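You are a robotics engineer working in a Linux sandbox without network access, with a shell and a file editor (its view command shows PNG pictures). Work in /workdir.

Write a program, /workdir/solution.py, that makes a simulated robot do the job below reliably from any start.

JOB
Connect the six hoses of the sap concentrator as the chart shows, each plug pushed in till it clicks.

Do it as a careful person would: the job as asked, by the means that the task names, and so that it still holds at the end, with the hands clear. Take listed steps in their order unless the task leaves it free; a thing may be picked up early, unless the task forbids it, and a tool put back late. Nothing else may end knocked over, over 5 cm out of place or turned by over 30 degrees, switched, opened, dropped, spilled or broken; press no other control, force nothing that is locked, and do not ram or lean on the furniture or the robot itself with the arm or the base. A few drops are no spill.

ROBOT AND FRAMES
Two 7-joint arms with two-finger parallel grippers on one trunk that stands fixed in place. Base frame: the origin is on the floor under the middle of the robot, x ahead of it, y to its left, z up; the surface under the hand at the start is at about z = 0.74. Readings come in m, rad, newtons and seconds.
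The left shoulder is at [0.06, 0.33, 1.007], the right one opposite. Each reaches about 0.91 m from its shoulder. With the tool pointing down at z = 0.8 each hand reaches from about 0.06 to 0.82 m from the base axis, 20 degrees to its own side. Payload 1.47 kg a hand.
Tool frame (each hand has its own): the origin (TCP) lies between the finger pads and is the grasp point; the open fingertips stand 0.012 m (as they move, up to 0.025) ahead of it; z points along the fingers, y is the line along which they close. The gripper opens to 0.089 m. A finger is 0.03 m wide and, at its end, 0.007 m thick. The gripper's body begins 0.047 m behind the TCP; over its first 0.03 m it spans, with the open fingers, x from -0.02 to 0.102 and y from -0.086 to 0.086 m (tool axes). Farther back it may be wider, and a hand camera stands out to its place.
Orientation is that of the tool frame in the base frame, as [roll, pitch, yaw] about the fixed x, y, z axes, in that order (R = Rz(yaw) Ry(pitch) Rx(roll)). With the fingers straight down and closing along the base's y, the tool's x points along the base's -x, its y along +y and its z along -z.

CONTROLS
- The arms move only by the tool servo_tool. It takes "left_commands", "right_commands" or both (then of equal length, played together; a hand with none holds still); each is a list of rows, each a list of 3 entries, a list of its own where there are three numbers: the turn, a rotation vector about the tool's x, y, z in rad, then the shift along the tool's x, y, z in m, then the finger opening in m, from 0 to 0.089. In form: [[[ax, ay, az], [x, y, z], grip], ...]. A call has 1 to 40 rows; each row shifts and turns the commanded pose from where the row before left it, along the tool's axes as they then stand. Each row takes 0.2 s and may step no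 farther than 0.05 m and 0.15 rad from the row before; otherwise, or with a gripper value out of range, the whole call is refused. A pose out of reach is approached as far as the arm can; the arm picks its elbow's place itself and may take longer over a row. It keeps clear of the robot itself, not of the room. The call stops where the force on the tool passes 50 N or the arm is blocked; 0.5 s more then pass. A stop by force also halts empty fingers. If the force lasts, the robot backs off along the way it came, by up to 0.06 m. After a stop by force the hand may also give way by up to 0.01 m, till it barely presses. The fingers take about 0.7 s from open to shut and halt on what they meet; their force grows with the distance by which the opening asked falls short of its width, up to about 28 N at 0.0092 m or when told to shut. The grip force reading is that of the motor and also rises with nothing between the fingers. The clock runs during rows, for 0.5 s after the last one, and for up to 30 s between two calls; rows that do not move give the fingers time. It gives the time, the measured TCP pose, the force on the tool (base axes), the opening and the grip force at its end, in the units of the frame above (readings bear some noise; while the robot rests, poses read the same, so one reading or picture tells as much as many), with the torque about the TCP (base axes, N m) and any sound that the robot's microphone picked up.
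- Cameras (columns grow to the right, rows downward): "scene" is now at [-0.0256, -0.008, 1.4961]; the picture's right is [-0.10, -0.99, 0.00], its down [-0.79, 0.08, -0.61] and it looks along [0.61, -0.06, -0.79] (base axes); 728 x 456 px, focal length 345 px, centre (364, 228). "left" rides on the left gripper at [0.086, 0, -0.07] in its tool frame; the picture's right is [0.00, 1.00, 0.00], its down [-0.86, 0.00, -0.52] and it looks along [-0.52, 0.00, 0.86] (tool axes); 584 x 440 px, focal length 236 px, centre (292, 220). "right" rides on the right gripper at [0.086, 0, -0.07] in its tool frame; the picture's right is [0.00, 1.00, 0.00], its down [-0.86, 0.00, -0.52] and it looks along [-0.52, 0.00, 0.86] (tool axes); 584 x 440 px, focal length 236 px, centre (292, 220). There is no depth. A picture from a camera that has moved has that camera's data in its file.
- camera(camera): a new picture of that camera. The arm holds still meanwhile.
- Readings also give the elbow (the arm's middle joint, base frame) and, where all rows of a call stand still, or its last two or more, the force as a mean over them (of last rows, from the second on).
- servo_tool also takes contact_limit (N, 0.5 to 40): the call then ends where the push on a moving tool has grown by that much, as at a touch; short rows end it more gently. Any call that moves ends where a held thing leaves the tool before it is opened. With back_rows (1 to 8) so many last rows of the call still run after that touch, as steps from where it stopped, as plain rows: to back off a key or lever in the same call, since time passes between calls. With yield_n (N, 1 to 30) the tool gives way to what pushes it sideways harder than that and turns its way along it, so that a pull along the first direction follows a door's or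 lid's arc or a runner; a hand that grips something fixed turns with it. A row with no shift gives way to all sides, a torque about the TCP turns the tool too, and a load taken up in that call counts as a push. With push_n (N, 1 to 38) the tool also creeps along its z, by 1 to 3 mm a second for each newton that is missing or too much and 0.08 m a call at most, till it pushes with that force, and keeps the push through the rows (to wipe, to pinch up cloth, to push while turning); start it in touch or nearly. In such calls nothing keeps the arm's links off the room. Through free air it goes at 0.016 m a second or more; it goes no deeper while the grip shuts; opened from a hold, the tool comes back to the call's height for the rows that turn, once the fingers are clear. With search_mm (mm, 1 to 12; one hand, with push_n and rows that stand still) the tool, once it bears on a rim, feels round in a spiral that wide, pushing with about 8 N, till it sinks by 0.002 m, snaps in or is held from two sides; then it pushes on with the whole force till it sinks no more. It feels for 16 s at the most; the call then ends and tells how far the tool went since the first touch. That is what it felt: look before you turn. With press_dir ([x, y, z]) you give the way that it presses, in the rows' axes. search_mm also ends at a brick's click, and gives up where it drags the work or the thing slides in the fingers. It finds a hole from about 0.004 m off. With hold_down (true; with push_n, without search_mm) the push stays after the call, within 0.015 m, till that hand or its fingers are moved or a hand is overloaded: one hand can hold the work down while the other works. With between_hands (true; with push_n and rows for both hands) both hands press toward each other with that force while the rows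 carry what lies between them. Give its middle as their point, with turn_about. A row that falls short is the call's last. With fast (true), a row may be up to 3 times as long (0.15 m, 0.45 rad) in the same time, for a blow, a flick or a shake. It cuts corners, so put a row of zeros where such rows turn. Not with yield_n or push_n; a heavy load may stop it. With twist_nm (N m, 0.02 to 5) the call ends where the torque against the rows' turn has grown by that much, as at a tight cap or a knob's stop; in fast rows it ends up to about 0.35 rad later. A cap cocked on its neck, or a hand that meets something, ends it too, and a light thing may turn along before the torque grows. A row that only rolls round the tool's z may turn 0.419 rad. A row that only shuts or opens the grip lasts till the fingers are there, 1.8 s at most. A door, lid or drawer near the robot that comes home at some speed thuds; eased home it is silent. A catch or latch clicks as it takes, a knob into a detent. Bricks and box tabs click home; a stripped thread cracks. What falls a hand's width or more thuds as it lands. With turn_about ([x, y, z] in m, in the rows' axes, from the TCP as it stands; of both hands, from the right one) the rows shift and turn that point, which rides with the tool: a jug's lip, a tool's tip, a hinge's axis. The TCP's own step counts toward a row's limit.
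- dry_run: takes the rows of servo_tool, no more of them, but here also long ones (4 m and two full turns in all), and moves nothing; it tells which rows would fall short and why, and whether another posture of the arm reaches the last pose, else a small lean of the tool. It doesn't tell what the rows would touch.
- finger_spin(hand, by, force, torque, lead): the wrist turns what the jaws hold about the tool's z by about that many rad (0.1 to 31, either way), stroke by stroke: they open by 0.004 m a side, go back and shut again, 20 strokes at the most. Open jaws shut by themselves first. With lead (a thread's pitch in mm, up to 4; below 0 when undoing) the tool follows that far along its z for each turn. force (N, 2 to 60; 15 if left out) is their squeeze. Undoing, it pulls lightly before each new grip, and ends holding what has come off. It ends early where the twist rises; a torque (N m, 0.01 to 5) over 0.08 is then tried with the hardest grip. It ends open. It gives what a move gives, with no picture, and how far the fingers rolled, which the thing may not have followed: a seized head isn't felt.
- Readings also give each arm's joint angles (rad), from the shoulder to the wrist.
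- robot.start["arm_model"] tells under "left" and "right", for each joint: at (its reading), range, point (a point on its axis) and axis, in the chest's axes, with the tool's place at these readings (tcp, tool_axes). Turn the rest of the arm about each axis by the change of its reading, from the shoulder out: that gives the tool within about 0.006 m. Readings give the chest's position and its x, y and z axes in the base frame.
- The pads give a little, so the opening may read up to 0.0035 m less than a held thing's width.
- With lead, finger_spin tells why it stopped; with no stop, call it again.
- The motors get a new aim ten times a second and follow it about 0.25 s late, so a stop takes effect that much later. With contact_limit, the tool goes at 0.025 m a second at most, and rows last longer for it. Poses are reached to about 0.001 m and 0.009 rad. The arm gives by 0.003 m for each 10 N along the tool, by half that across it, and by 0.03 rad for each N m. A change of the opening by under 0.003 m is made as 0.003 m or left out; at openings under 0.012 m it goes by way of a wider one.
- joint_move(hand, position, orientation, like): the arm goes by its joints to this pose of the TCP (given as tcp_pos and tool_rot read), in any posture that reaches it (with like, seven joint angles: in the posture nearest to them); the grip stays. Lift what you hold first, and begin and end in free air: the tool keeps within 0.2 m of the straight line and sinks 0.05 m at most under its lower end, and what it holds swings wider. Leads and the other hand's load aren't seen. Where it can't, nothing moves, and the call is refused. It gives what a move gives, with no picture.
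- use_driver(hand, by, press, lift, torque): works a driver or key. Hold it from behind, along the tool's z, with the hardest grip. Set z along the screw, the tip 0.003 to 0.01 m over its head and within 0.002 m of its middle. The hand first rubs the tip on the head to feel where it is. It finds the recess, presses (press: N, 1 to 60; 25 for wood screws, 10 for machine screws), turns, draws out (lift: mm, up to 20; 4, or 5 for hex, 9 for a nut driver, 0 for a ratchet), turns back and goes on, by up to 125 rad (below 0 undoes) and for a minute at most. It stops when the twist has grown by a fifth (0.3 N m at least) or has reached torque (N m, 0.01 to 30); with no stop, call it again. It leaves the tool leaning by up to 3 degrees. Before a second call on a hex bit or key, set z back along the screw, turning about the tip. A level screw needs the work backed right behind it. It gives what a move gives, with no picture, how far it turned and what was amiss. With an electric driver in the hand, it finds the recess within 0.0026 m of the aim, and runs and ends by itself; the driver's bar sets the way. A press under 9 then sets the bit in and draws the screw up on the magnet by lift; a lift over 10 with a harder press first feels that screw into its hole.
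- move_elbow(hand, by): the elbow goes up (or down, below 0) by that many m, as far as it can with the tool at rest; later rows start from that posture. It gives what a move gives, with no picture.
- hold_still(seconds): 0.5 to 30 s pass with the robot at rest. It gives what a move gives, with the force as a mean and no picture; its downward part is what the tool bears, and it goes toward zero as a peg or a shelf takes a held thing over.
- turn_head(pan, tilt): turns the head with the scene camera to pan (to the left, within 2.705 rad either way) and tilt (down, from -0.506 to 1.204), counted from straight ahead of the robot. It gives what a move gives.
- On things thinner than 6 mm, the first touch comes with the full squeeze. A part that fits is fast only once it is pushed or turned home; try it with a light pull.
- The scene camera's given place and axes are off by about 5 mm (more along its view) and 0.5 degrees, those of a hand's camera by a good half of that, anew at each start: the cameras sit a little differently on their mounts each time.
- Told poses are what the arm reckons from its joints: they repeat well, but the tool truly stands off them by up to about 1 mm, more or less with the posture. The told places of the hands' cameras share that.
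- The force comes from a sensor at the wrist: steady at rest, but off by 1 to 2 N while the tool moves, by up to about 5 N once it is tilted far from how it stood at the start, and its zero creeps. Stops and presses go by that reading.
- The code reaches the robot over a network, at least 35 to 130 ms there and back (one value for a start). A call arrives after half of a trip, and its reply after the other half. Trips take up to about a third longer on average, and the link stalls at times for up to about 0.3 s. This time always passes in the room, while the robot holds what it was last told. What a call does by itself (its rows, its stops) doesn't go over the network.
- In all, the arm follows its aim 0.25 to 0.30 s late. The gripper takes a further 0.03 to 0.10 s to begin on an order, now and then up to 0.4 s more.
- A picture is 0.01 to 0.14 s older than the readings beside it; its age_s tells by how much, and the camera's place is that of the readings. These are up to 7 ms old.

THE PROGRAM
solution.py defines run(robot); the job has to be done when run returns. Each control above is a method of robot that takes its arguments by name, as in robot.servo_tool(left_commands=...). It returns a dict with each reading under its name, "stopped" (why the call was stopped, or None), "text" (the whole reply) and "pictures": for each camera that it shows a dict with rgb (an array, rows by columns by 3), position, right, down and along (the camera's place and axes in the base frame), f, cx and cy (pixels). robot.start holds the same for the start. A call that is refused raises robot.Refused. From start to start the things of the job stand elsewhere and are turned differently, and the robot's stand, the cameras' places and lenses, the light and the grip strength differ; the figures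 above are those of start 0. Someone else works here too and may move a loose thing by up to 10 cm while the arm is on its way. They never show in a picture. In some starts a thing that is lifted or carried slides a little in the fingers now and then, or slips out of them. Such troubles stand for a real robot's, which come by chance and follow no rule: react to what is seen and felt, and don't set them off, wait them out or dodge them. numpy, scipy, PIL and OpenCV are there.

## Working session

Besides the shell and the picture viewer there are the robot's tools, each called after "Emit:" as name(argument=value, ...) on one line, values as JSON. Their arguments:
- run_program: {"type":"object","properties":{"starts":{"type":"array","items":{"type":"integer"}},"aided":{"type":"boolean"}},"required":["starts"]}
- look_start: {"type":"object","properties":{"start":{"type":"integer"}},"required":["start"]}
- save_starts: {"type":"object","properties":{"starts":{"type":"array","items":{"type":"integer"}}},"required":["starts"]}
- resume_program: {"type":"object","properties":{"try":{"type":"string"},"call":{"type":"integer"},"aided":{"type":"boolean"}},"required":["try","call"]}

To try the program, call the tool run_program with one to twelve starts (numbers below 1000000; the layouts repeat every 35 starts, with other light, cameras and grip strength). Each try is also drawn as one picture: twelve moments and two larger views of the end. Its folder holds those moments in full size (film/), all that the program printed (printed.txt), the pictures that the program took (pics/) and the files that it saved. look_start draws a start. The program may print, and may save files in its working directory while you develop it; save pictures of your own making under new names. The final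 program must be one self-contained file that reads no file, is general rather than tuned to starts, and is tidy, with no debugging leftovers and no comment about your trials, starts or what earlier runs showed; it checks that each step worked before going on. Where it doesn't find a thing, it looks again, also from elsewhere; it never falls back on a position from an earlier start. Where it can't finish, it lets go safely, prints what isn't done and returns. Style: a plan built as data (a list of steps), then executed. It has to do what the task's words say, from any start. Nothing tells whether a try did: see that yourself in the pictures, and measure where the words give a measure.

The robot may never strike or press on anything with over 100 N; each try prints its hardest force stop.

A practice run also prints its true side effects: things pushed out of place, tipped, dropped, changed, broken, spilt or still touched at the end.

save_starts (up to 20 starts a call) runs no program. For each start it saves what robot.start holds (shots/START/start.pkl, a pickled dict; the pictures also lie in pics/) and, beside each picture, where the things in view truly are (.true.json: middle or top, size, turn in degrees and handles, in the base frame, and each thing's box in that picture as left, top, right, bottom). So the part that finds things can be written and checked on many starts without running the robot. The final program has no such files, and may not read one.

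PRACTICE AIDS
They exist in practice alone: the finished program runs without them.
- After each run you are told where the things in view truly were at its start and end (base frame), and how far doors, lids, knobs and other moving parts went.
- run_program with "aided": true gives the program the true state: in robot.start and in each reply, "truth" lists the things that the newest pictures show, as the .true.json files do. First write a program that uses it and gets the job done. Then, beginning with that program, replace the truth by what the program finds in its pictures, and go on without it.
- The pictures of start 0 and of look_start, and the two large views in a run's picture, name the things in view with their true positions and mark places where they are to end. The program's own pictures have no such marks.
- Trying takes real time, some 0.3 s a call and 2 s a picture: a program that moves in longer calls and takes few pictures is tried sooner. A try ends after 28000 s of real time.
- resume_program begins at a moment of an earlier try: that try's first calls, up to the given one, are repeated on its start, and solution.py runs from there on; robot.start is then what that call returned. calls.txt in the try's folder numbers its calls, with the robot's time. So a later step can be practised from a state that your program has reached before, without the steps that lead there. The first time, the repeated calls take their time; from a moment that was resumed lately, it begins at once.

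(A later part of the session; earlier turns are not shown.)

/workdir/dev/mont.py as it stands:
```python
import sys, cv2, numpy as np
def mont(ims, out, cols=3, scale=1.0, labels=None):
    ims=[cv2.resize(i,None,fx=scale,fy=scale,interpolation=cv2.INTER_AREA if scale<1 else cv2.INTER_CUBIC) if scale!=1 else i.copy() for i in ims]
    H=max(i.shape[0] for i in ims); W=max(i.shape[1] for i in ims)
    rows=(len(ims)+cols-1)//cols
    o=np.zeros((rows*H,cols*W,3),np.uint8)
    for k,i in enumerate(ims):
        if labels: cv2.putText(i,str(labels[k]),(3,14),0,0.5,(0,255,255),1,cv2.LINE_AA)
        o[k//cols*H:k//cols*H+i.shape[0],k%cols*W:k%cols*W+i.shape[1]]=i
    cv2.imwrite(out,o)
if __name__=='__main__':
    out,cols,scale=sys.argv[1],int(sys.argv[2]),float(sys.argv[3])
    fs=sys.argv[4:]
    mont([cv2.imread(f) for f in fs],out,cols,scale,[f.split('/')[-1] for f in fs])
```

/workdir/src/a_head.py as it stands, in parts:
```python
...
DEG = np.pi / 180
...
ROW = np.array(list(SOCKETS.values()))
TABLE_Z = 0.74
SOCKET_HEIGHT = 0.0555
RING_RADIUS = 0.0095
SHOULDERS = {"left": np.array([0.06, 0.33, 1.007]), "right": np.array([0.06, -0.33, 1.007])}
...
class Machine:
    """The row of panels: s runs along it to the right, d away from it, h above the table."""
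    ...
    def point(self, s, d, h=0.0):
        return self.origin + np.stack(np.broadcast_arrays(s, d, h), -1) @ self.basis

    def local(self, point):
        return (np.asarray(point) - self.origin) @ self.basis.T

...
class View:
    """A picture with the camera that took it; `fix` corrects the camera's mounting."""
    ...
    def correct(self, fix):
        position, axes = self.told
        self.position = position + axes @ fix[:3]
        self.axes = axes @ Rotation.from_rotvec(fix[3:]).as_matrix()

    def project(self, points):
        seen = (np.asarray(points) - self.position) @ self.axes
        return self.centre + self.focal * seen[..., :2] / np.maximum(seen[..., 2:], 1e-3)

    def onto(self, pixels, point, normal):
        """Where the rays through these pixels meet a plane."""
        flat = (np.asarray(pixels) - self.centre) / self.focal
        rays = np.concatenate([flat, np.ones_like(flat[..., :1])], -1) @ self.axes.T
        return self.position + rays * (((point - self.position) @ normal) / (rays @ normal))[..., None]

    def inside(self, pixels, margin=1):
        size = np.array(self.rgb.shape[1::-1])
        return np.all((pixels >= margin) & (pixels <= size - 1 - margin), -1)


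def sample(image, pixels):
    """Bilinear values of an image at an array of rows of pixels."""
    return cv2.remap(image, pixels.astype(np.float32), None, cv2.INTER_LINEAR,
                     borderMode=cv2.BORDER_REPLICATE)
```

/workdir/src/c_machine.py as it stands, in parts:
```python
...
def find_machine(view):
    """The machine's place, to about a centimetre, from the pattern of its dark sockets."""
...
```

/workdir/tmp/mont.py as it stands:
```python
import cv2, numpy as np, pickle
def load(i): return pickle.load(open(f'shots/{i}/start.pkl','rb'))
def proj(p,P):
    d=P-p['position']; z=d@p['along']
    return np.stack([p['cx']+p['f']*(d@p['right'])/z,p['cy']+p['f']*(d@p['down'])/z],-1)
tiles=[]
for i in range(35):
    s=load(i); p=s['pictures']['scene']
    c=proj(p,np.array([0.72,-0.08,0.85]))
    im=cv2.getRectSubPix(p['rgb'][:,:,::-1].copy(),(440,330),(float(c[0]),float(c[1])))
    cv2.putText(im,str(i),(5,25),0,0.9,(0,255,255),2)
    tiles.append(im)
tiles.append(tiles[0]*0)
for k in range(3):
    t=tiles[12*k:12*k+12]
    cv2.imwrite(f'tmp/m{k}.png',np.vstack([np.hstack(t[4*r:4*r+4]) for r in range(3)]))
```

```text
park t 61.6 wall 57 ('left', [-1.3, 0.5, -0.1, 4.0, -2.0, -1.6], [-0.0779, 0.581, 1.088], [-2.206, 1.417, 2.325, 2.11, -0.984, 2.096, 0.436]) ('right', [-1.3, 0.1, -0.3, -7.8, 2.0, -1.6], [0.0082, -0.2689, 1.2939], [-0.871, -0.452, -0.016, 2.236, -0.005, 1.354, 2.152])
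green hose plug None
look1 t 71.1 wall 64 ('left', [-1.1, 0.1, -0.1, 2.0, -2.0, -1.6], [-0.0779, 0.581, 1.088], [-2.206, 1.417, 2.327, 2.112, -0.984, 2.094, 0.436]) ('right', [0.3, 0.7, -0.2, -6.1, 1.4, 0.4], [-0.029, -0.39, 1.285], [0.618, -0.545, 0.054, 2.922, -0.086, 0.871, -0.663])
None
look2 t 73.0 wall 66 ('left', [-1.1, 0.2, -0.1, 4.0, -2.0, -1.6], [-0.0779, 0.581, 1.088], [-2.206, 1.417, 2.327, 2.112, -0.984, 2.094, 0.436]) ('right', [0.4, 0.8, -0.9, -6.1, 1.4, 0.4], [0.0598, -0.319, 1.304], [0.663, -0.15, 0.168, 2.747, -0.08, 0.663, -0.489])
blue hose plug None
look1 t 80.6 wall 72 ('left', [-1.1, 0.1, -0.1, 2.0, -2.0, -1.6], [-0.0779, 0.581, 1.088], [-2.206, 1.417, 2.327, 2.112, -0.984, 2.094, 0.436]) ('right', [0.8, 1.1, -0.9, -3.3, -3.6, 1.6], [0.04, -0.293, 1.3021], [0.007, -0.194, 0.773, 2.637, 0.415, 0.579, 2.094])
None
look2 t 82.4 wall 74 ('left', [-1.1, 0.1, -0.1, 2.0, -2.0, -1.6], [-0.0779, 0.581, 1.088], [-2.206, 1.415, 2.327, 2.112, -0.984, 2.094, 0.436]) ('right', [0.4, 0.4, -0.4, -4.3, -1.6, 0.4], [0.0339, -0.2991, 1.302], [0.021, -0.229, 0.634, 2.833, 0.553, 0.461, 1.813])
None
park t 87.5 wall 79 ('left', [-1.1, 0.1, -0.1, 2.0, -2.0, -1.6], [-0.0779, 0.581, 1.088], [-2.206, 1.415, 2.327, 2.112, -0.984, 2.094, 0.436]) ('right', [-1.3, 0.4, 0.0, -3.7, -4.0, -0.4], [-0.0049, -0.282, 1.2929], [-0.723, -0.452, -0.134, 2.231, -0.061, 1.363, 2.34])

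start 17: the program ran to its end; ended at 79 s after 36 calls; force stops 0; side effects: none; picture: runs/011_start17/film.png
truly, at the start (base frame, m): green hose middle [0.547, 0.109, 0.744]; green hose plug middle [0.547, 0.297, 0.747], turned 1.0 degrees; green hose plug middle [0.548, -0.08, 0.747], turned 1.0 degrees; red hose middle [0.49, -0.601, 0.744]; red hose plug middle [0.459, -0.417, 0.747], turned 180.0 degrees; red hose plug middle [0.539, -0.783, 0.747], turned 16.0 degrees; black hose middle [0.398, 0.053, 0.744]; black hose plug middle [0.441, 0.237, 0.747], turned -12.0 degrees; black hose plug middle [0.355, -0.13, 0.747], turned -12.0 degrees; blue hose middle [0.364, -0.544, 0.744]; blue hose plug middle [0.329, -0.359, 0.747], turned 13.0 degrees; blue hose plug middle [0.4, -0.729, 0.747], turned 12.0 degrees; orange hose middle [0.489, 0.018, 0.744]; orange hose plug middle [0.51, 0.206, 0.747], turned -4.0 degrees; orange hose plug middle [0.469, -0.169, 0.747], turned -4.0 degrees; yellow hose middle [0.45, -0.461, 0.744]
truly, at the end (base frame, m): green hose middle [0.547, 0.109, 0.744]; green hose plug middle [0.547, 0.297, 0.747], turned 1.0 degrees; green hose plug middle [0.548, -0.08, 0.747], turned 1.0 degrees; red hose middle [0.49, -0.601, 0.744]; red hose plug middle [0.459, -0.417, 0.747], turned 180.0 degrees; red hose plug middle [0.539, -0.783, 0.747], turned 16.0 degrees; black hose middle [0.398, 0.053, 0.744]; black hose plug middle [0.441, 0.237, 0.747], turned -12.0 degrees; black hose plug middle [0.355, -0.13, 0.747], turned -12.0 degrees; blue hose middle [0.364, -0.544, 0.744]; blue hose plug middle [0.329, -0.359, 0.747], turned 13.0 degrees; blue hose plug middle [0.4, -0.729, 0.747], turned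 12.0 degrees; orange hose middle [0.489, 0.018, 0.744]; orange hose plug middle [0.51, 0.206, 0.747], turned -4.0 degrees; orange hose plug middle [0.469, -0.169, 0.747], turned -4.0 degrees; yellow hose middle [0.45, -0.461, 0.744]
ok2 t 47.3 wall 48 ('left', [-0.3, 0.9, 0.0, -0.6, 3.4, 3.6], [0.2041, 0.5121, 1.1931], [2.012, -0.874, -1.623, 2.41, -1.185, 1.159, -0.628]) ('right', [-0.9, 0.8, -0.6, 1.4, -0.0, -3.6], [0.027, -0.2541, 1.2929], [-1.073, -0.457, 0.15, 2.238, 0.066, 1.356, 1.909])
orange hose plug None
look1 t 50.9 wall 52 ('left', [-0.6, -0.1, 0.3, 3.0, -3.6, 1.6], [0.206, 0.507, 1.1971], [2.033, -0.85, -1.669, 2.155, -1.075, 1.23, -0.768]) ('right', [-0.8, 0.9, -0.6, 1.4, -0.0, -1.6], [0.027, -0.2541, 1.2929], [-1.072, -0.457, 0.15, 2.238, 0.066, 1.356, 1.909])
None
look2 t 52.6 wall 54 ('left', [0.1, 0.9, 0.3, 3.0, -1.6, 1.6], [0.2551, 0.4701, 1.182], [2.304, -0.89, -1.805, 2.117, -1.124, 1.183, -0.585]) ('right', [-0.9, 0.7, -0.6, 1.4, -0.0, -3.6], [0.027, -0.2541, 1.2929], [-1.073, -0.457, 0.15, 2.238, 0.066, 1.356, 1.909])
None
park t 57.6 wall 60 ('left', [-1.3, 0.0, -0.4, 4.5, -2.0, 5.6], [-0.0991, 0.5521, 1.1251], [0.801, -1.274, -0.869, 2.128, -0.897, 1.95, -0.459]) ('right', [-0.7, 1.0, -0.6, 1.4, -0.0, -1.6], [0.027, -0.2541, 1.2929], [-1.072, -0.457, 0.15, 2.238, 0.066, 1.356, 1.909])
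orange hose plug None
look1 t 66.2 wall 66 ('left', [-1.2, 0.1, -0.2, 2.5, -2.0, 3.6], [-0.099, 0.5519, 1.1261], [0.801, -1.272, -0.867, 2.128, -0.897, 1.95, -0.461]) ('right', [0.4, 0.0, -0.1, -0.2, -1.6, 1.6], [0.1271, -0.3149, 1.297], [0.005, 0.058, 0.283, 2.375, -0.208, 0.773, -1.023])
None
look2 t 68.2 wall 69 ('left', [-1.3, 0.1, -0.2, 2.5, -2.0, 3.6], [-0.099, 0.5519, 1.1261], [0.801, -1.272, -0.867, 2.128, -0.897, 1.95, -0.461]) ('right', [0.2, 1.1, -0.2, -0.2, 0.4, 1.6], [0.182, -0.2982, 1.277], [0.126, 0.265, 0.326, 2.246, -0.305, 0.738, -0.784])
black hose plug None
look1 t 71.9 wall 72 ('left', [-1.3, 0.1, -0.3, 2.5, -2.0, 3.6], [-0.099, 0.5519, 1.1261], [0.801, -1.272, -0.867, 2.128, -0.897, 1.95, -0.461]) ('right', [0.1, -0.3, -0.4, -3.0, 1.4, -1.6], [0.0279, -0.312, 1.3022], [0.108, -0.262, 0.414, 2.691, 0.002, 0.787, -0.833])
None
look2 t 73.7 wall 74 ('left', [-1.3, 0.2, -0.2, 2.5, -2.0, 3.6], [-0.099, 0.5519, 1.1261], [0.801, -1.272, -0.867, 2.128, -0.897, 1.95, -0.461]) ('right', [0.3, 0.7, -0.4, 4.0, 2.4, 0.6], [0.1199, -0.295, 1.2962], [0.138, 0.065, 0.52, 2.51, -0.19, 0.693, -0.532])
None
park t 78.7 wall 78 ('left', [-1.2, 0.1, -0.3, 2.5, -2.0, 3.6], [-0.099, 0.5519, 1.1261], [0.801, -1.272, -0.869, 2.128, -0.897, 1.95, -0.461]) ('right', [0.0, -0.3, 0.2, -0.5, -1.0, -4.6], [-0.0251, -0.3022, 1.291], [-0.504, -0.469, -0.309, 2.225, -0.134, 1.368, -0.583])

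start 26: the program ran to its end; ended at 52 s after 34 calls; force stops 0; side effects: none; picture: runs/011_start26/film.png
truly, at the start (base frame, m): green hose middle [0.604, 0.064, 0.744]; green hose plug middle [0.624, 0.252, 0.747], turned -1.0 degrees; green hose plug middle [0.593, -0.124, 0.747], turned 3.0 degrees; red hose middle [0.533, -0.339, 0.744]; red hose plug middle [0.55, -0.154, 0.747], turned 8.0 degrees; red hose plug middle [0.458, -0.505, 0.747], turned -34.0 degrees; black hose middle [0.557, 0.285, 0.744]; black hose plug middle [0.534, 0.473, 0.747], turned 8.0 degrees; black hose plug middle [0.58, 0.098, 0.747], turned 8.0 degrees; blue hose middle [0.454, -0.236, 0.744]; blue hose plug middle [0.454, -0.048, 0.747], turned 2.0 degrees; blue hose plug middle [0.456, -0.425, 0.747], turned 2.0 degrees; orange hose middle [0.641, 0.172, 0.744]; orange hose plug middle [0.652, 0.36, 0.747], turned 5.0 degrees; orange hose plug middle [0.622, -0.016, 0.747], turned -2.0 degrees; yellow hose middle [0.596, -0.405, 0.744]
truly, at the end (base frame, m): green hose middle [0.604, 0.064, 0.744]; green hose plug middle [0.624, 0.252, 0.747], turned -1.0 degrees; green hose plug middle [0.593, -0.124, 0.747], turned 3.0 degrees; red hose middle [0.533, -0.339, 0.744]; red hose plug middle [0.55, -0.154, 0.747], turned 8.0 degrees; red hose plug middle [0.458, -0.505, 0.747], turned -34.0 degrees; black hose middle [0.557, 0.285, 0.744]; black hose plug middle [0.534, 0.473, 0.747], turned 8.0 degrees; black hose plug middle [0.58, 0.098, 0.747], turned 8.0 degrees; blue hose middle [0.454, -0.236, 0.744]; blue hose plug middle [0.454, -0.048, 0.747], turned 2.0 degrees; blue hose plug middle [0.456, -0.425, 0.747], turned 2.0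 degrees; orange hose middle [0.641, 0.172, 0.744]; orange hose plug middle [0.652, 0.36, 0.747], turned 5.0 degrees; orange hose plug middle [0.622, -0.016, 0.747], turned -2.0 degrees; yellow hose middle [0.596, -0.405, 0.744]
, 2.468]) ('right', [-0.9, 0.2, -0.6, -0.9, -0.0, -1.6], [0.016, -0.2631, 1.2942], [-0.949, -0.449, 0.051, 2.234, 0.021, 1.354, 2.199])
blue hose plug the left hand fell short
look1 t 38.8 wall 42 ('left', [0.0, 0.0, 0.0, 0.0, 0.0, 0.0], [0.2959, 0.2961, 1.186], [3.061, -0.902, -1.641, 1.389, -0.918, 1.763, -0.131]) ('right', [-1.0, 0.2, -0.6, -0.9, -0.0, -1.6], [0.016, -0.2631, 1.2942], [-0.949, -0.449, 0.051, 2.236, 0.021, 1.354, 2.199])
None
look2 t 41.2 wall 45 ('left', [0.5, 0.2, -0.6, 6.8, -5.6, 1.6], [0.3361, 0.3061, 1.1159], [3.046, -1.145, -1.833, 1.665, -1.168, 1.428, -0.108]) ('right', [-1.0, 0.1, -0.6, -0.9, -0.0, -1.6], [0.016, -0.2631, 1.2942], [-0.949, -0.449, 0.049, 2.236, 0.021, 1.354, 2.199])
the left hand fell short
park t 43.1 wall 48 ('left', [0.0, 0.0, 0.0, 0.0, 0.0, 0.0], [0.304, 0.2969, 1.174], [3.061, -0.955, -1.623, 1.442, -0.983, 1.737, -0.213]) ('right', [-1.0, 0.2, -0.6, -0.9, -0.0, -1.6], [0.016, -0.2631, 1.2942], [-0.949, -0.45, 0.051, 2.236, 0.021, 1.354, 2.199])
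blue hose plug the right hand fell short
look1 t 46.7 wall 51 ('left', [11.8, 17.0, -4.7, 32.0, -56.0, 7.2], [0.3071, 0.324, 1.1729], [2.951, -0.967, -1.585, 1.517, -0.979, 1.672, -0.204]) ('right', [0.0, 0.0, 0.0, 0.0, 0.0, 0.0], [0.0091, -0.2839, 1.2969], [-0.298, -0.361, 0.585, 2.264, 0.382, 1.124, 1.962])
the right hand fell short
look2 t 47.6 wall 53 ('left', [8.5, 16.3, -5.7, 14.0, -56.0, 1.0], [0.307, 0.326, 1.1732], [2.944, -0.967, -1.58, 1.536, -0.983, 1.665, -0.211]) ('right', [0.0, 0.0, 0.0, 0.0, 0.0, 0.0], [0.0111, -0.2849, 1.2969], [-0.3, -0.354, 0.579, 2.26, 0.384, 1.122, 1.955])
red hose plug the right hand fell short
look1 t 49.0 wall 55 ('left', [11.3, 16.5, -5.5, 34.0, -58.0, 6.2], [0.3072, 0.3239, 1.172], [2.95, -0.969, -1.585, 1.52, -0.979, 1.669, -0.201]) ('right', [0.0, 0.0, 0.0, 0.0, 0.0, 0.0], [0.0089, -0.284, 1.2972], [-0.297, -0.36, 0.583, 2.265, 0.387, 1.119, 1.958])
the right hand fell short
look2 t 50.4 wall 58 ('left', [9.4, 17.1, -7.2, 18.0, -49.0, 2.2], [0.3071, 0.325, 1.1729], [2.95, -0.967, -1.585, 1.531, -0.984, 1.669, -0.209]) ('right', [0.0, 0.0, 0.0, 0.0, 0.0, 0.0], [0.0131, -0.2851, 1.297], [-0.298, -0.347, 0.583, 2.262, 0.382, 1.11, 1.95])
the right hand fell short
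park t 51.8 wall 60 ('left', [10.5, 16.9, -7.0, 28.0, -51.0, 5.2], [0.3071, 0.324, 1.1719], [2.953, -0.967, -1.588, 1.524, -0.981, 1.672, -0.204]) ('right', [0.0, 0.0, 0.0, 0.0, 0.0, 0.0], [0.011, -0.285, 1.2969], [-0.297, -0.353, 0.581, 2.267, 0.389, 1.108, 1.95])

start 34: the program ran to its end; ended at 81 s after 35 calls; force stops 0; side effects: none; picture: runs/011_start34/film.png
truly, at the start (base frame, m): green hose middle [0.487, 0.081, 0.746]; green hose plug middle [0.387, 0.24, 0.747], turned -31.0 degrees; green hose plug middle [0.569, -0.088, 0.747], turned 30.0 degrees; red hose middle [0.625, -0.418, 0.744]; red hose plug middle [0.584, -0.235, 0.747], turned 6.0 degrees; red hose plug middle [0.669, -0.6, 0.747], turned 17.0 degrees; black hose middle [0.455, 0.109, 0.744]; black hose plug middle [0.447, 0.297, 0.747], turned 2.0 degrees; black hose plug middle [0.465, -0.079, 0.747], turned 2.0 degrees; blue hose middle [0.519, -0.532, 0.744]; blue hose plug middle [0.549, -0.346, 0.747], turned -7.0 degrees; blue hose plug middle [0.489, -0.718, 0.747], turned -8.0 degrees; orange hose middle [0.583, 0.095, 0.744]; orange hose plug middle [0.557, 0.282, 0.747], turned 10.0 degrees; orange hose plug middle [0.61, -0.091, 0.747], turned 10.0 degrees; yellow hose middle [0.615, -0.554, 0.745]
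truly, at the end (base frame, m): green hose middle [0.487, 0.081, 0.746]; green hose plug middle [0.387, 0.24, 0.747], turned -31.0 degrees; green hose plug middle [0.569, -0.088, 0.747], turned 30.0 degrees; red hose middle [0.625, -0.418, 0.744]; red hose plug middle [0.584, -0.235, 0.747], turned 6.0 degrees; red hose plug middle [0.669, -0.6, 0.747], turned 17.0 degrees; black hose middle [0.455, 0.109, 0.744]; black hose plug middle [0.447, 0.297, 0.747], turned 2.0 degrees; black hose plug middle [0.465, -0.079, 0.747], turned 2.0 degrees; blue hose middle [0.519, -0.532, 0.744]; blue hose plug middle [0.549, -0.346, 0.747], turned -7.0 degrees; blue hose plug middle [0.489, -0.718, 0.747], turned -8.0 degrees; orange hose middle [0.583, 0.095, 0.744]; orange hose plug middle [0.557, 0.282, 0.747], turned 10.0 degrees; orange hose plug middle [0.61, -0.091, 0.747], turned 10.0 degrees; yellow hose middle [0.615, -0.554, 0.745]

look2 t 45.9 wall 49 ('left', [-0.2, 0.2, 0.8, 6.4, 2.4, -1.6], [0.1349, 0.3819, 1.2901], [1.922, -0.25, -1.611, 2.553, -0.506, 0.759, -0.279]) ('right', [-0.6, 0.2, -0.1, 4.4, 1.0, -1.6], [0.0639, -0.23, 1.2869], [-1.401, -0.497, 0.405, 2.231, 0.194, 1.375, 1.602])
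black hose plug None
look1 t 49.9 wall 53 ('left', [-0.2, 0.2, 0.6, 1.3, -3.6, 1.6], [0.0998, 0.52, 1.2322], [1.508, -0.712, -1.468, 2.443, -0.997, 1.094, -0.82]) ('right', [-0.5, 0.4, -0.2, 4.4, 1.0, -1.6], [0.0639, -0.23, 1.2869], [-1.401, -0.497, 0.407, 2.231, 0.194, 1.377, 1.602])
None
look2 t 51.6 wall 55 ('left', [-0.1, 0.6, 0.6, 3.3, -1.6, 1.6], [0.1661, 0.4921, 1.2331], [1.874, -0.67, -1.679, 2.423, -1.025, 0.995, -0.602]) ('right', [-0.6, 0.3, -0.2, 4.4, 1.0, -1.6], [0.0639, -0.23, 1.2869], [-1.401, -0.497, 0.405, 2.231, 0.194, 1.375, 1.602])
None
park t 56.0 wall 60 ('left', [-2.0, 0.1, -0.1, 3.0, -5.0, -3.6], [-0.1098, 0.529, 1.1488], [0.707, -1.183, -0.883, 2.149, -0.843, 1.855, -0.55]) ('right', [-0.4, 0.4, -0.2, 4.4, 1.0, -1.6], [0.0642, -0.2299, 1.2881], [-1.4, -0.497, 0.405, 2.231, 0.194, 1.377, 1.602])
black hose plug None
look1 t 64.8 wall 66 ('left', [-1.8, -0.4, -0.3, 1.0, -4.0, -3.6], [-0.1098, 0.529, 1.1488], [0.707, -1.182, -0.881, 2.149, -0.841, 1.855, -0.55]) ('right', [-0.5, 0.6, 0.2, 3.1, 0.4, -0.6], [0.166, -0.3209, 1.2849], [-0.25, 0.216, 0.744, 2.231, -0.368, 0.843, -0.881])
None
look2 t 66.6 wall 69 ('left', [-1.9, -0.3, -0.3, 1.0, -4.0, -3.6], [-0.1098, 0.529, 1.1488], [0.707, -1.182, -0.881, 2.149, -0.841, 1.855, -0.55]) ('right', [-0.2, 0.4, -0.1, 1.1, 0.4, -0.4], [0.2241, -0.3011, 1.2539], [-0.028, 0.449, 0.688, 2.082, -0.534, 0.859, -0.618])
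blue hose plug None
look1 t 74.5 wall 75 ('left', [-1.9, -0.3, -0.3, 1.0, -4.0, -3.6], [-0.1098, 0.529, 1.1488], [0.707, -1.182, -0.881, 2.149, -0.841, 1.855, -0.55]) ('right', [-0.4, 0.1, 0.1, 4.7, 1.4, -1.6], [0.1869, -0.3549, 1.2751], [-0.367, 0.284, 0.431, 2.124, 0.031, 0.728, 1.751])
None
look2 t 76.3 wall 77 ('left', [-1.7, -0.4, -0.3, 1.0, -4.0, -3.6], [-0.1098, 0.529, 1.1488], [0.707, -1.182, -0.881, 2.149, -0.841, 1.855, -0.55]) ('right', [-0.4, -0.1, -0.3, 4.7, 1.4, -1.6], [0.1959, -0.378, 1.267], [-0.466, 0.337, 0.363, 2.18, 0.04, 0.639, 1.573])
None
park t 80.7 wall 81 ('left', [-1.7, -0.4, -0.3, 1.0, -4.0, -3.6], [-0.11, 0.528, 1.149], [0.707, -1.18, -0.881, 2.149, -0.841, 1.855, -0.55]) ('right', [0.1, -0.4, 0.8, 2.6, -2.0, -0.6], [0.012, -0.268, 1.2938], [-0.902, -0.443, 0.012, 2.227, 0.005, 1.358, 1.66])

start 0: the program ran to its end; ended at 88 s after 37 calls; force stops 0; side effects: none; picture: runs/011_start0/film.png
truly, at the start (base frame, m): green hose middle [0.541, 0.151, 0.744]; green hose plug middle [0.514, 0.338, 0.747], turned 10.0 degrees; green hose plug middle [0.569, -0.035, 0.747], turned 9.0 degrees; red hose middle [0.617, -0.334, 0.744]; red hose plug middle [0.6, -0.147, 0.747], turned 7.0 degrees; red hose plug middle [0.634, -0.522, 0.747], turned 7.0 degrees; black hose middle [0.372, 0.117, 0.744]; black hose plug middle [0.369, 0.305, 0.747], turned 2.0 degrees; black hose plug middle [0.375, -0.072, 0.747], turned 2.0 degrees; blue hose middle [0.434, -0.328, 0.744]; blue hose plug middle [0.43, -0.14, 0.747], turned 3.0 degrees; blue hose plug middle [0.439, -0.517, 0.747], turned 3.0 degrees; orange hose middle [0.519, 0.032, 0.744]; orange hose plug middle [0.487, 0.218, 0.747], turned 12.0 degrees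; orange hose plug middle [0.551, -0.154, 0.747], turned 12.0 degrees; yellow hose middle [0.546, -0.224, 0.744]
truly, at the end (base frame, m): green hose middle [0.541, 0.151, 0.744]; green hose plug middle [0.514, 0.338, 0.747], turned 10.0 degrees; green hose plug middle [0.569, -0.035, 0.747], turned 9.0 degrees; red hose middle [0.617, -0.334, 0.744]; red hose plug middle [0.6, -0.147, 0.747], turned 7.0 degrees; red hose plug middle [0.634, -0.522, 0.747], turned 7.0 degrees; black hose middle [0.372, 0.117, 0.744]; black hose plug middle [0.369, 0.305, 0.747], turned 2.0 degrees; black hose plug middle [0.375, -0.072, 0.747], turned 2.0 degrees; blue hose middle [0.434, -0.328, 0.744]; blue hose plug middle [0.43, -0.14, 0.747], turned 3.0 degrees; blue hose plug middle [0.439, -0.517, 0.747], turned 3.0 degrees; orange hose middle [0.519, 0.032, 0.744]; orange hose plug middle [0.487, 0.218, 0.747], turned 12.0 degrees; orange hose plug middle [0.551, -0.154, 0.747], turned 12.0 degrees; yellow hose middle [0.546, -0.224, 0.744]

None
look2 t 49.3 wall 51 ('left', [-0.0, -0.9, 0.6, 5.8, -1.6, 1.6], [0.0519, 0.2669, 1.2982], [2.447, 0.262, -2.187, 2.777, 0.154, 0.562, -1.442]) ('right', [-1.9, 0.7, 0.3, -5.9, 3.0, 1.6], [-0.031, -0.305, 1.2891], [-0.457, -0.485, -0.346, 2.232, -0.159, 1.374, 2.175])
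blue hose plug None
look1 t 54.6 wall 56 ('left', [0.7, -0.7, 0.2, -2.5, -1.6, 1.6], [0.0781, 0.1002, 1.195], [1.691, 0.787, -1.045, 1.724, 0.625, 1.154, -1.096]) ('right', [-1.9, 0.7, 0.2, -4.9, 3.0, 1.6], [-0.031, -0.305, 1.2891], [-0.457, -0.485, -0.346, 2.232, -0.159, 1.374, 2.175])
None
look2 t 56.4 wall 58 ('left', [1.5, -0.8, 0.0, 3.5, 0.4, 1.6], [0.1079, 0.068, 1.139], [1.545, 0.995, -0.911, 1.389, 0.686, 1.229, -0.972]) ('right', [-2.0, 0.6, 0.2, -5.9, 3.0, 1.6], [-0.031, -0.305, 1.2891], [-0.457, -0.485, -0.346, 2.232, -0.159, 1.374, 2.175])
None
park t 62.7 wall 64 ('left', [-0.9, -0.5, 0.1, -0.2, -2.0, 3.6], [0.0689, 0.2281, 1.287], [1.703, 0.503, -2.709, 2.227, 0.209, 1.384, -0.838]) ('right', [-1.9, 0.7, 0.2, -4.9, 3.0, 1.6], [-0.031, -0.305, 1.2891], [-0.457, -0.485, -0.346, 2.232, -0.159, 1.374, 2.175])
black hose plug None
look1 t 72.2 wall 72 ('left', [-1.0, -0.9, 0.1, -1.2, -2.0, 1.6], [0.0688, 0.2278, 1.2861], [1.703, 0.506, -2.709, 2.229, 0.209, 1.384, -0.84]) ('right', [0.5, -0.3, -0.5, -3.7, -1.6, -0.4], [0.091, -0.313, 1.3031], [0.826, -0.059, -0.227, 2.506, -0.182, 0.778, -0.846])
None
look2 t 73.9 wall 74 ('left', [-1.0, -0.8, 0.1, -1.2, -2.0, 1.6], [0.0688, 0.2278, 1.2861], [1.703, 0.506, -2.709, 2.229, 0.209, 1.384, -0.84]) ('right', [0.7, 0.9, -0.2, -5.7, -1.6, -0.6], [0.128, -0.2489, 1.2851], [0.986, 0.187, -0.232, 2.347, -0.089, 0.709, -0.756])
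blue hose plug None
look1 t 81.5 wall 80 ('left', [-1.0, -0.9, 0.1, -1.2, -2.0, 1.6], [0.0688, 0.2278, 1.2861], [1.702, 0.506, -2.709, 2.229, 0.211, 1.384, -0.84]) ('right', [1.1, 0.1, -0.8, -9.5, -3.6, 1.6], [0.126, -0.285, 1.2939], [0.672, 0.094, -0.105, 2.36, 0.216, 0.628, 1.955])
None
look2 t 83.4 wall 82 ('left', [-0.9, -1.0, 0.1, -1.2, -2.0, 1.6], [0.0688, 0.2278, 1.2861], [1.702, 0.506, -2.707, 2.229, 0.211, 1.384, -0.84]) ('right', [0.3, -0.9, -0.1, -9.5, 0.4, 1.6], [0.131, -0.2949, 1.294], [0.567, 0.094, -0.161, 2.505, 0.3, 0.511, 1.707])
None
park t 88.3 wall 87 ('left', [-0.9, -0.9, 0.1, -1.2, -2.0, 1.6], [0.0688, 0.2278, 1.2861], [1.702, 0.506, -2.707, 2.229, 0.211, 1.384, -0.84]) ('right', [-3.0, 0.2, -0.3, -4.9, -1.0, 3.6], [-0.068, -0.3509, 1.275], [-0.079, -0.583, -0.621, 2.22, -0.33, 1.426, 2.318])
```

```bash
cd /workdir; ls runs/011_start1; cat > dev/data.py <<'E'
import sys,pickle,glob,numpy as np,cv2
sys.path.insert(0,'/workdir/dev')
from mont import mont
def load(*parts):
    ns={}
    for p in parts: exec(compile(open(f'/workdir/src/{p}.py').read(),p,'exec'),ns)
    return ns
def logs(run):
    out={}
    for d in sorted(glob.glob(f'/workdir/runs/{run}_start*'),key=lambda d:int(d.split('start')[-1])):
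        f=glob.glob(d+'/**/log.pkl',recursive=True)
        if f: out[int(d.split('start')[-1])]=f[0]
    return out
def bgr(x): return np.ascontiguousarray(np.clip(np.asarray(x),0,255).astype(np.uint8)[:,:,::-1])
E
python3 - <<'E'
import sys; sys.path.insert(0,'dev')
from data import *
L=pickle.load(open(logs('011')[31],'rb'))
mont([bgr(l['pic']['rgb']) for l in L[1:13]],'tmp/m0.png',4,0.8,[l['cam']+l['tag'] for l in L[1:13]])
E
```

```text
calls.txt
film
film.png
log.pkl
pics
printed.txt
solution.py
```

View /workdir/tmp/m0.png

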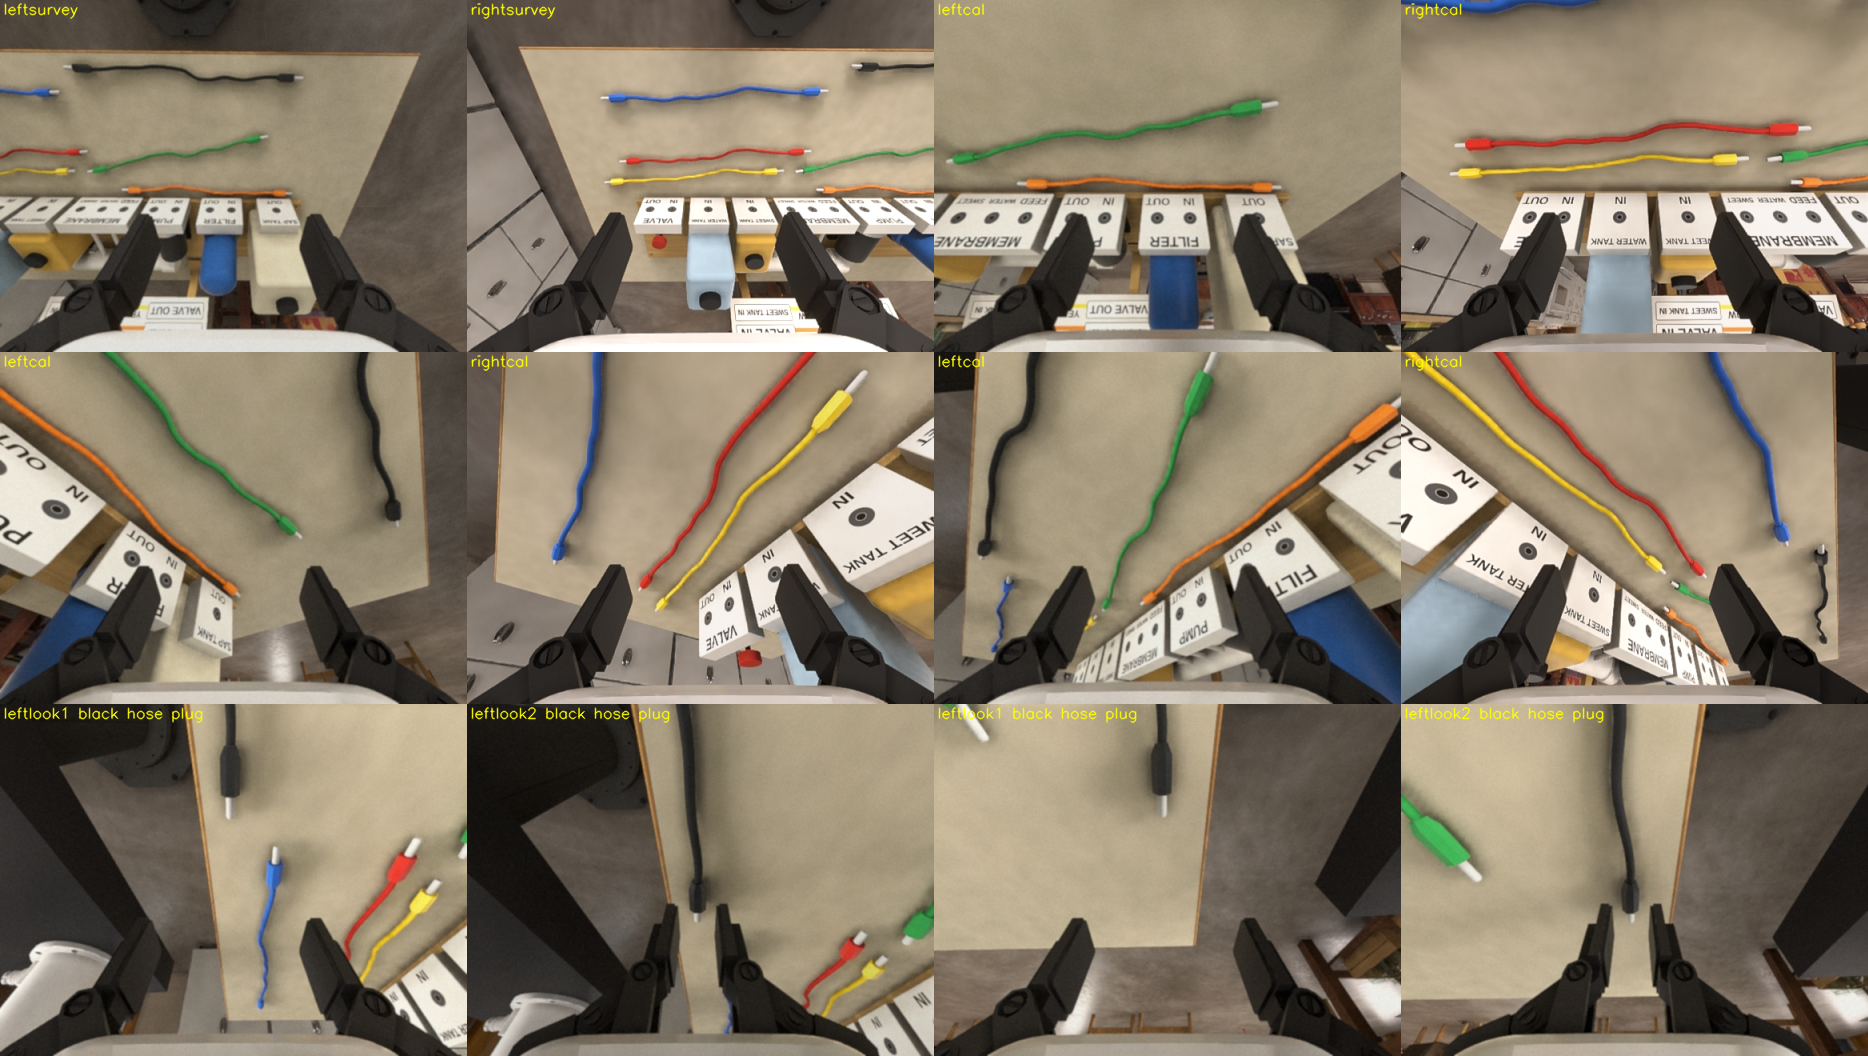

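```bash
cd /workdir; cat >> src/c_machine.py <<'E'

def find_ring(view, machine, s, search):
    """The pixel at the middle of the socket expected at s, if its ring shows whole."""
    offset = machine.point(s, 0.0, SOCKET_HEIGHT) - view.position
    distance = np.linalg.norm(offset)
    if distance > 0.45 or offset @ machine.inward < 0.4 * distance:
        return None

    def face(across, up):
        return view.project(machine.point(s + across, 0.0, SOCKET_HEIGHT + up))

    grey = view.rgb.mean(2)
    cell = 0.0005
    small, large = (np.arange(-n, n + 1) * cell for n in (26, 26 + int(search / cell)))
    disc = (np.hypot(*np.meshgrid(small, small)) > RING_RADIUS).astype(np.float32)
    match = cv2.matchTemplate(sample(grey, face(*np.meshgrid(large, large))), disc, cv2.TM_CCOEFF_NORMED)
    _, quality, _, place = cv2.minMaxLoc(match)
    if quality < 0.6:
        return None
    middle = large[np.array(place) + 26]
    angles = np.arange(24) * 15 * DEG
    spokes = np.c_[np.cos(angles), np.sin(angles)]
    radii = np.linspace(RING_RADIUS - 0.0035, RING_RADIUS + 0.0035, 29)
    for _ in range(2):
        pixels = face(*(middle[:, None, None] + spokes.T[:, :, None] * radii))
        if not view.inside(pixels).all():
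            return None
        profile = sample(grey, pixels)
        ring, panel = np.median(profile[:, :4]), np.median(profile[:, -4:])
        if panel < 1.3 * ring or profile[:, -1].min() < (ring + panel) / 2:
            return None
        dark = np.clip((panel - profile) / (panel - ring) * 1.5 - 0.25, 0, 1)
        edge = radii[0] + (dark.sum(1) - 0.5) * (radii[1] - radii[0])
        circle = np.c_[spokes, np.ones(24)]
        fit = np.linalg.lstsq(circle, edge, rcond=None)[0]
        middle = middle + fit[:2]
    if np.std(edge - circle @ fit) > 0.0005 or abs(fit[2] - RING_RADIUS) > 0.0015:
        return None
    return face(*middle)


def calibrate(machine, views):
    """The machine's exact place and each hand camera's mounting, from the sockets seen."""
    hands = list(SHOULDERS)
    guess = np.array([*machine.origin[:2], machine.heading, TABLE_Z, *np.zeros(12)])
    spread = np.array([0.02, 0.02, 0.05, 0.003, *([0.003] * 3 + [0.005] * 3) * 2])

    def apply(values):
        for view in views:
            view.correct(values[4:].reshape(2, 6)[hands.index(view.name)])
        return Machine(*values[:4])

    def misfit(scaled, seen):
        model = apply(guess + scaled * spread)
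        errors = [(view.project(model.point(s, 0.0, SOCKET_HEIGHT)) - pixel) / 0.4 for view, s, pixel in seen]
        return np.concatenate([*errors, scaled])

    scaled = np.zeros(16)
    for search in (0.018, 0.005):
        seen = [(view, s, find_ring(view, machine, s, search)) for view in views for s in ROW]
        seen = [sight for sight in seen if sight[2] is not None]
        if any(sum(view.name == hand for view, _, _ in seen) < 6 for hand in hands):
            return None
        scaled = optimize.least_squares(misfit, scaled, args=(seen,), loss="soft_l1", f_scale=2.0).x
        machine = apply(guess + scaled * spread)
    if np.median(np.abs(misfit(scaled, seen))) > 2.0:
        return None
    return machine, dict(zip(hands, (scaled * spread)[4:].reshape(2, 6)))

E
cat > tmp/c1.py <<'E'
import sys,time; sys.path.insert(0,'dev')
from data import *
np.set_printoptions(precision=2,suppress=True,linewidth=200)
g=load('a_head','b_motion','c_machine'); globals().update(g)
res={k:[] for k in ROW}; out={}
for st,f in logs('011').items():
    L=pickle.load(open(f,'rb'))
    M0=find_machine(View(L[0]['pic'],'scene'))
    V=[View(l['pic'],l['cam']) for l in L if l['tag'] in('survey','cal')]
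    t=time.time(); r=calibrate(M0,V)
    if r is None: print(st,'FAIL'); continue
    M,fix=r; out[st]=((*M.origin[:2],M.heading,M.origin[2]),fix)
    e=[];cnt=[]
    for v in V:
        c=0
        for s in ROW:
            p=find_ring(v,M,s,0.004)
            if p is not None:
                c+=1;e.append(v.project(M.point(s,0,SOCKET_HEIGHT))-p); res[s].append(M.local(v.onto(p,M.origin,M.inward))-[s,0,SOCKET_HEIGHT])
        cnt.append(c)
    print(st,'%.1fs'%(time.time()-t),(M.origin-M0.origin)*1000,'%.2f'%((M.heading-M0.heading)/DEG),cnt,'rms %.2f'%np.std(e),fix['left']*1000,fix['right']*1000)
for s in ROW: print(s,len(res[s]),np.mean(res[s],0)*1000,np.std(res[s],0)*1000)
pickle.dump(out,open('tmp/cal011.pkl','wb'))
E
python3 tmp/c1.py
```

```text
0 1.5s [-9.44  7.45  1.31] 0.08 [4, 4, 6, 6, 3, 3, 5, 5] rms 0.20 [-1.98 -0.04  4.9  -0.72  0.63  0.03] [-1.74  0.55  2.04  1.45 -1.05 -0.24]
1 1.3s [-3.53  4.03  0.5 ] 0.10 [2, 4, 6, 5, 3, 3, 5, 6] rms 0.38 [ 1.18 -3.76 -0.7  -2.79 -9.46  0.71] [ 0.4   0.37  3.45 -4.2  -1.91  5.67]
4 1.4s [12.29 -6.03 -0.4 ] 0.23 [1, 1, 6, 5, 3, 3, 5, 6] rms 0.34 [-4.16 -0.38  2.16 -2.15  2.44  1.22] [-2.13  1.31 -0.05 -0.    4.74 -3.16]
6 1.4s [18.84 -0.15 -0.3 ] -0.41 [1, 2, 6, 5, 3, 3, 5, 5] rms 0.28 [-0.69 -1.45  4.65 -1.91  1.47  0.31] [ 0.86 -0.41  4.67 -3.77  4.1  -0.5 ]
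9 1.3s [5.05 1.11 1.15] 0.15 [1, 1, 6, 6, 2, 3, 5, 6] rms 0.31 [ 0.83 -2.93 -5.75 -1.27  0.78  3.  ] [-1.63 -0.24 -6.16  0.13  1.7  -4.35]
12 1.5s [13.06  5.    0.27] -0.13 [2, 2, 6, 6, 2, 3, 5, 6] rms 0.27 [-0.87  0.13  1.96 -1.52 -4.13  5.73] [-1.94  2.17  0.36  4.78  4.42  2.24]
16 1.3s [ 7.43  1.95 -0.06] 0.05 [2, 2, 6, 6, 3, 3, 5, 6] rms 0.39 [ 1.97 -4.69  5.97 -1.51 -1.91  1.68] [-0.35 -0.04 -0.19 -1.54 -2.    7.69]
17 1.5s [-4.17  4.73  0.56] -0.02 [3, 2, 6, 6, 3, 3, 5, 6] rms 0.33 [ 1.98 -2.54  2.8   2.35 -1.3   6.11] [-1.48 -3.74 -2.79 -2.    4.13 -2.69]
26 1.3s [ 6.48 -5.79  0.46] 0.17 [2, 1, 6, 7, 3, 3, 5, 6] rms 0.27 [ 1.02  0.39  2.46  5.89 -2.76  0.49] [-0.37  0.36 -3.49  2.32 -4.83  7.46]
31 1.3s [ 7.34 -0.37  0.5 ] -0.53 [2, 2, 6, 6, 3, 3, 5, 6] rms 0.48 [ 1.53 -4.04 -1.77 -7.82  0.32  1.75] [-3.94  0.06  2.72  2.2   4.14  4.24]
33 1.3s [12.89  1.3  -0.9 ] -0.40 [0, 1, 6, 6, 3, 3, 5, 6] rms 0.24 [-1.91 -4.2  -5.04  1.83 -0.75  3.2 ] [ 0.03  0.37 -0.98  2.61  2.    3.11]
34 FAIL
0.0 13 [0.36 0.   0.74] [0.41 0.   0.32]
0.105 37 [-0.22  0.    0.15] [0.35 0.   0.46]
0.155 22 [ 0.03 -0.    0.16] [0.26 0.   0.23]
0.235 34 [-0.15 -0.    0.  ] [0.21 0.   0.34]
0.285 17 [ 0.18  0.   -0.2 ] [0.22 0.   0.2 ]
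0.355 44 [-0.15 -0.   -0.35] [0.64 0.   0.43]
0.405 44 [ 0.03 -0.   -0.31] [0.65 0.   0.37]
0.455 31 [-0.26 -0.   -0.3 ] [0.45 0.   0.35]
0.5425 35 [-0.24  0.   -0.03] [0.39 0.   0.35]
0.6425 32 [ 0.74 -0.    0.35] [0.3  0.   0.54]
0.725 30 [ 0.23 -0.    0.39] [0.37 0.   0.48]
0.775 16 [-0.72 -0.    0.56] [0.3  0.   0.39]
```

```bash
cd /workdir; cat > tmp/c2.py <<'E'
import sys,time; sys.path.insert(0,'dev')
from data import *
np.set_printoptions(precision=2,suppress=True,linewidth=200)
g=load('a_head','b_motion','c_machine'); globals().update(g)
cal=pickle.load(open('tmp/cal011.pkl','rb')); D=[]
for st,f in logs('011').items():
    L=pickle.load(open(f,'rb'))
    V=[View(l['pic'],l['cam'],cal[st][1][l['cam']] if st in cal else np.zeros(6)) for l in L if l['cam']!='scene']
    if st not in cal:
        M0=find_machine(View(L[0]['pic'],'scene')); print(st,M0.origin,M0.heading/DEG,[[find_ring(v,M0,s,0.018) is not None for s in ROW].count(True) for v in V]); 
        im=bgr(L[0]['pic']['rgb']); 
        for p in View(L[0]['pic'],'scene').project(M0.point(ROW,0,SOCKET_HEIGHT)): cv2.circle(im,tuple(p.astype(int)),6,(0,0,255))
        mont([im]+[bgr(v.rgb) for v in V[:5]],'tmp/m0.png',3,0.9); continue
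    M=Machine(*cal[st][0])
    seen=[(v,k,find_ring(v,M,s,0.004)) for v in V for k,s in enumerate(ROW)]; seen=[x for x in seen if x[2] is not None]
    D.append((st,V,seen,np.r_[cal[st][0],cal[st][1]['left'],cal[st][1]['right']]))
spread=np.array([0.02, 0.02, 0.05, 0.003, *([0.003] * 3 + [0.005] * 3) * 2])
def one(d,x,G):
    st,V,seen,x0=d
    for v in V: v.correct(x[4:10] if v.name=='left' else x[10:16])
    M=Machine(*x[:4]); e=[]
    for v,k,p in seen:
        q=v.project(M.point(ROW[k]+G[k],G[12+k],SOCKET_HEIGHT+G[24+k])); r=(q-v.centre)/v.focal
        e.append((v.centre+(q-v.centre)*(1+G[36]*(r@r)+G[37])+G[38:40]-p)/0.3)
    return np.r_[np.ravel(e),x[4:]/spread[4:],(x[3]-0.74)/0.003]
X=np.array([d[3] for d in D]);G=np.zeros(40)
for it in range(4):
    A=np.diag(1/np.r_[[0.003]*36,0.05,0.05,2,2]**2);b=-A@G;loc=[]
    for d,x in zip(D,X):
        r=one(d,x,G);Jx=np.array([(one(d,x+1e-6*e,G)-r)/1e-6 for e in np.eye(16)]).T;Jg=np.array([(one(d,x,G+1e-6*e)-r)/1e-6 for e in np.eye(40)]).T
        P=np.linalg.pinv(Jx);Q=Jg-Jx@P@Jg;A+=Q.T@Q;b-=Q.T@(r-Jx@P@r);loc.append((P,r,Jg))
    dG=np.linalg.solve(A,b);G+=dG
    for x,(P,r,Jg) in zip(X,loc): x-=P@(r+Jg@dG)
print('ds',(G[:12]-G[0])*1000);print('dd',G[12:24]*1000);print('dh',G[24:36]*1000);print('k',G[36:]*1000)
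for d,x in zip(D,X): print(d[0],len(d[2]),'%.2f'%(0.3*np.std(one(d,x,G)[:-13])),x[3]*1000,x[4:]*1000)
print(X[:,4:].mean(0)*1000,X[:,4:].std(0)*1000)
E
python3 tmp/c2.py
```

```text
34 [0.61 0.16 0.74] 6.738577676274991 [2, 0, 7, 0, 4, 0, 3, 0, 0, 0, 0, 0, 0, 0, 0, 0]
ds [ 0.   -0.16 -0.11 -0.29 -0.31 -0.42 -0.3  -0.3   0.26  2.3   2.7   2.85]
dd [-0.11 -0.05 -0.03  0.05  0.09  0.11  0.08  0.04  0.   -0.18  0.01 -0.01]
dh [ 0.41  0.28  0.17  0.22  0.23  0.1   0.1   0.07 -0.01 -0.16  0.01  0.  ]
k [-0.18 -0.88 51.53 21.87]
0 43 0.24 740.9688495885496 [-1.42  0.03  5.46  0.03  1.88 -1.94 -2.2   0.06  0.49  0.2  -0.94 -1.13]
1 42 0.20 740.0150808718765 [ 1.82 -3.67  0.16 -1.72 -8.4  -0.85  0.31 -0.47  1.68 -6.01 -2.84  5.33]
4 38 0.23 739.771649393469 [-4.1   0.29  2.61 -0.66  5.65 -0.28 -1.76  1.29 -2.   -0.32  3.06 -3.37]
6 35 0.20 739.6477863998717 [-0.45 -0.82  4.99 -0.07  4.   -2.37  1.57 -0.64  2.73 -4.4   1.36 -0.09]
9 32 0.19 741.3735719154664 [ 1.06 -2.18 -5.58  0.41  3.27  0.65 -1.2  -0.09 -8.33  0.36 -0.67 -4.06]
12 40 0.15 739.9334066556004 [-0.49  0.52  2.42 -0.02 -1.81  3.27 -2.02  2.11 -1.14  5.06  3.68  1.77]
16 36 0.23 740.2400751776262 [ 2.25 -3.88  6.05 -0.02  0.39 -0.53  0.13  0.22 -2.2  -1.27 -4.57  7.82]
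17 39 0.18 740.5190551129359 [ 2.39 -1.97  3.17  3.8   0.93  4.09 -1.47 -3.58 -4.51 -1.76  2.58 -3.48]
26 57 0.18 740.7935946178685 [ 0.36  1.49  2.42  7.78  1.37 -1.88  0.43  0.63 -5.77  2.44 -8.84  7.74]
31 36 0.28 740.0793863236709 [ 2.17 -4.16 -0.95 -7.5   1.45  0.01 -3.44 -0.77  1.07  0.26  1.41  3.8 ]
33 42 0.22 738.0735990365964 [-1.88 -4.45 -4.26  2.98  1.99  0.89  0.47 -0.07 -2.21  3.59 -1.26  1.97]
[ 0.15 -1.71  1.5   0.45  0.97  0.1  -0.83 -0.12 -1.84 -0.17 -0.64  1.48] [1.97 2.03 3.63 3.58 3.5  1.97 1.44 1.36 3.2  3.08 3.55 4.13]
```

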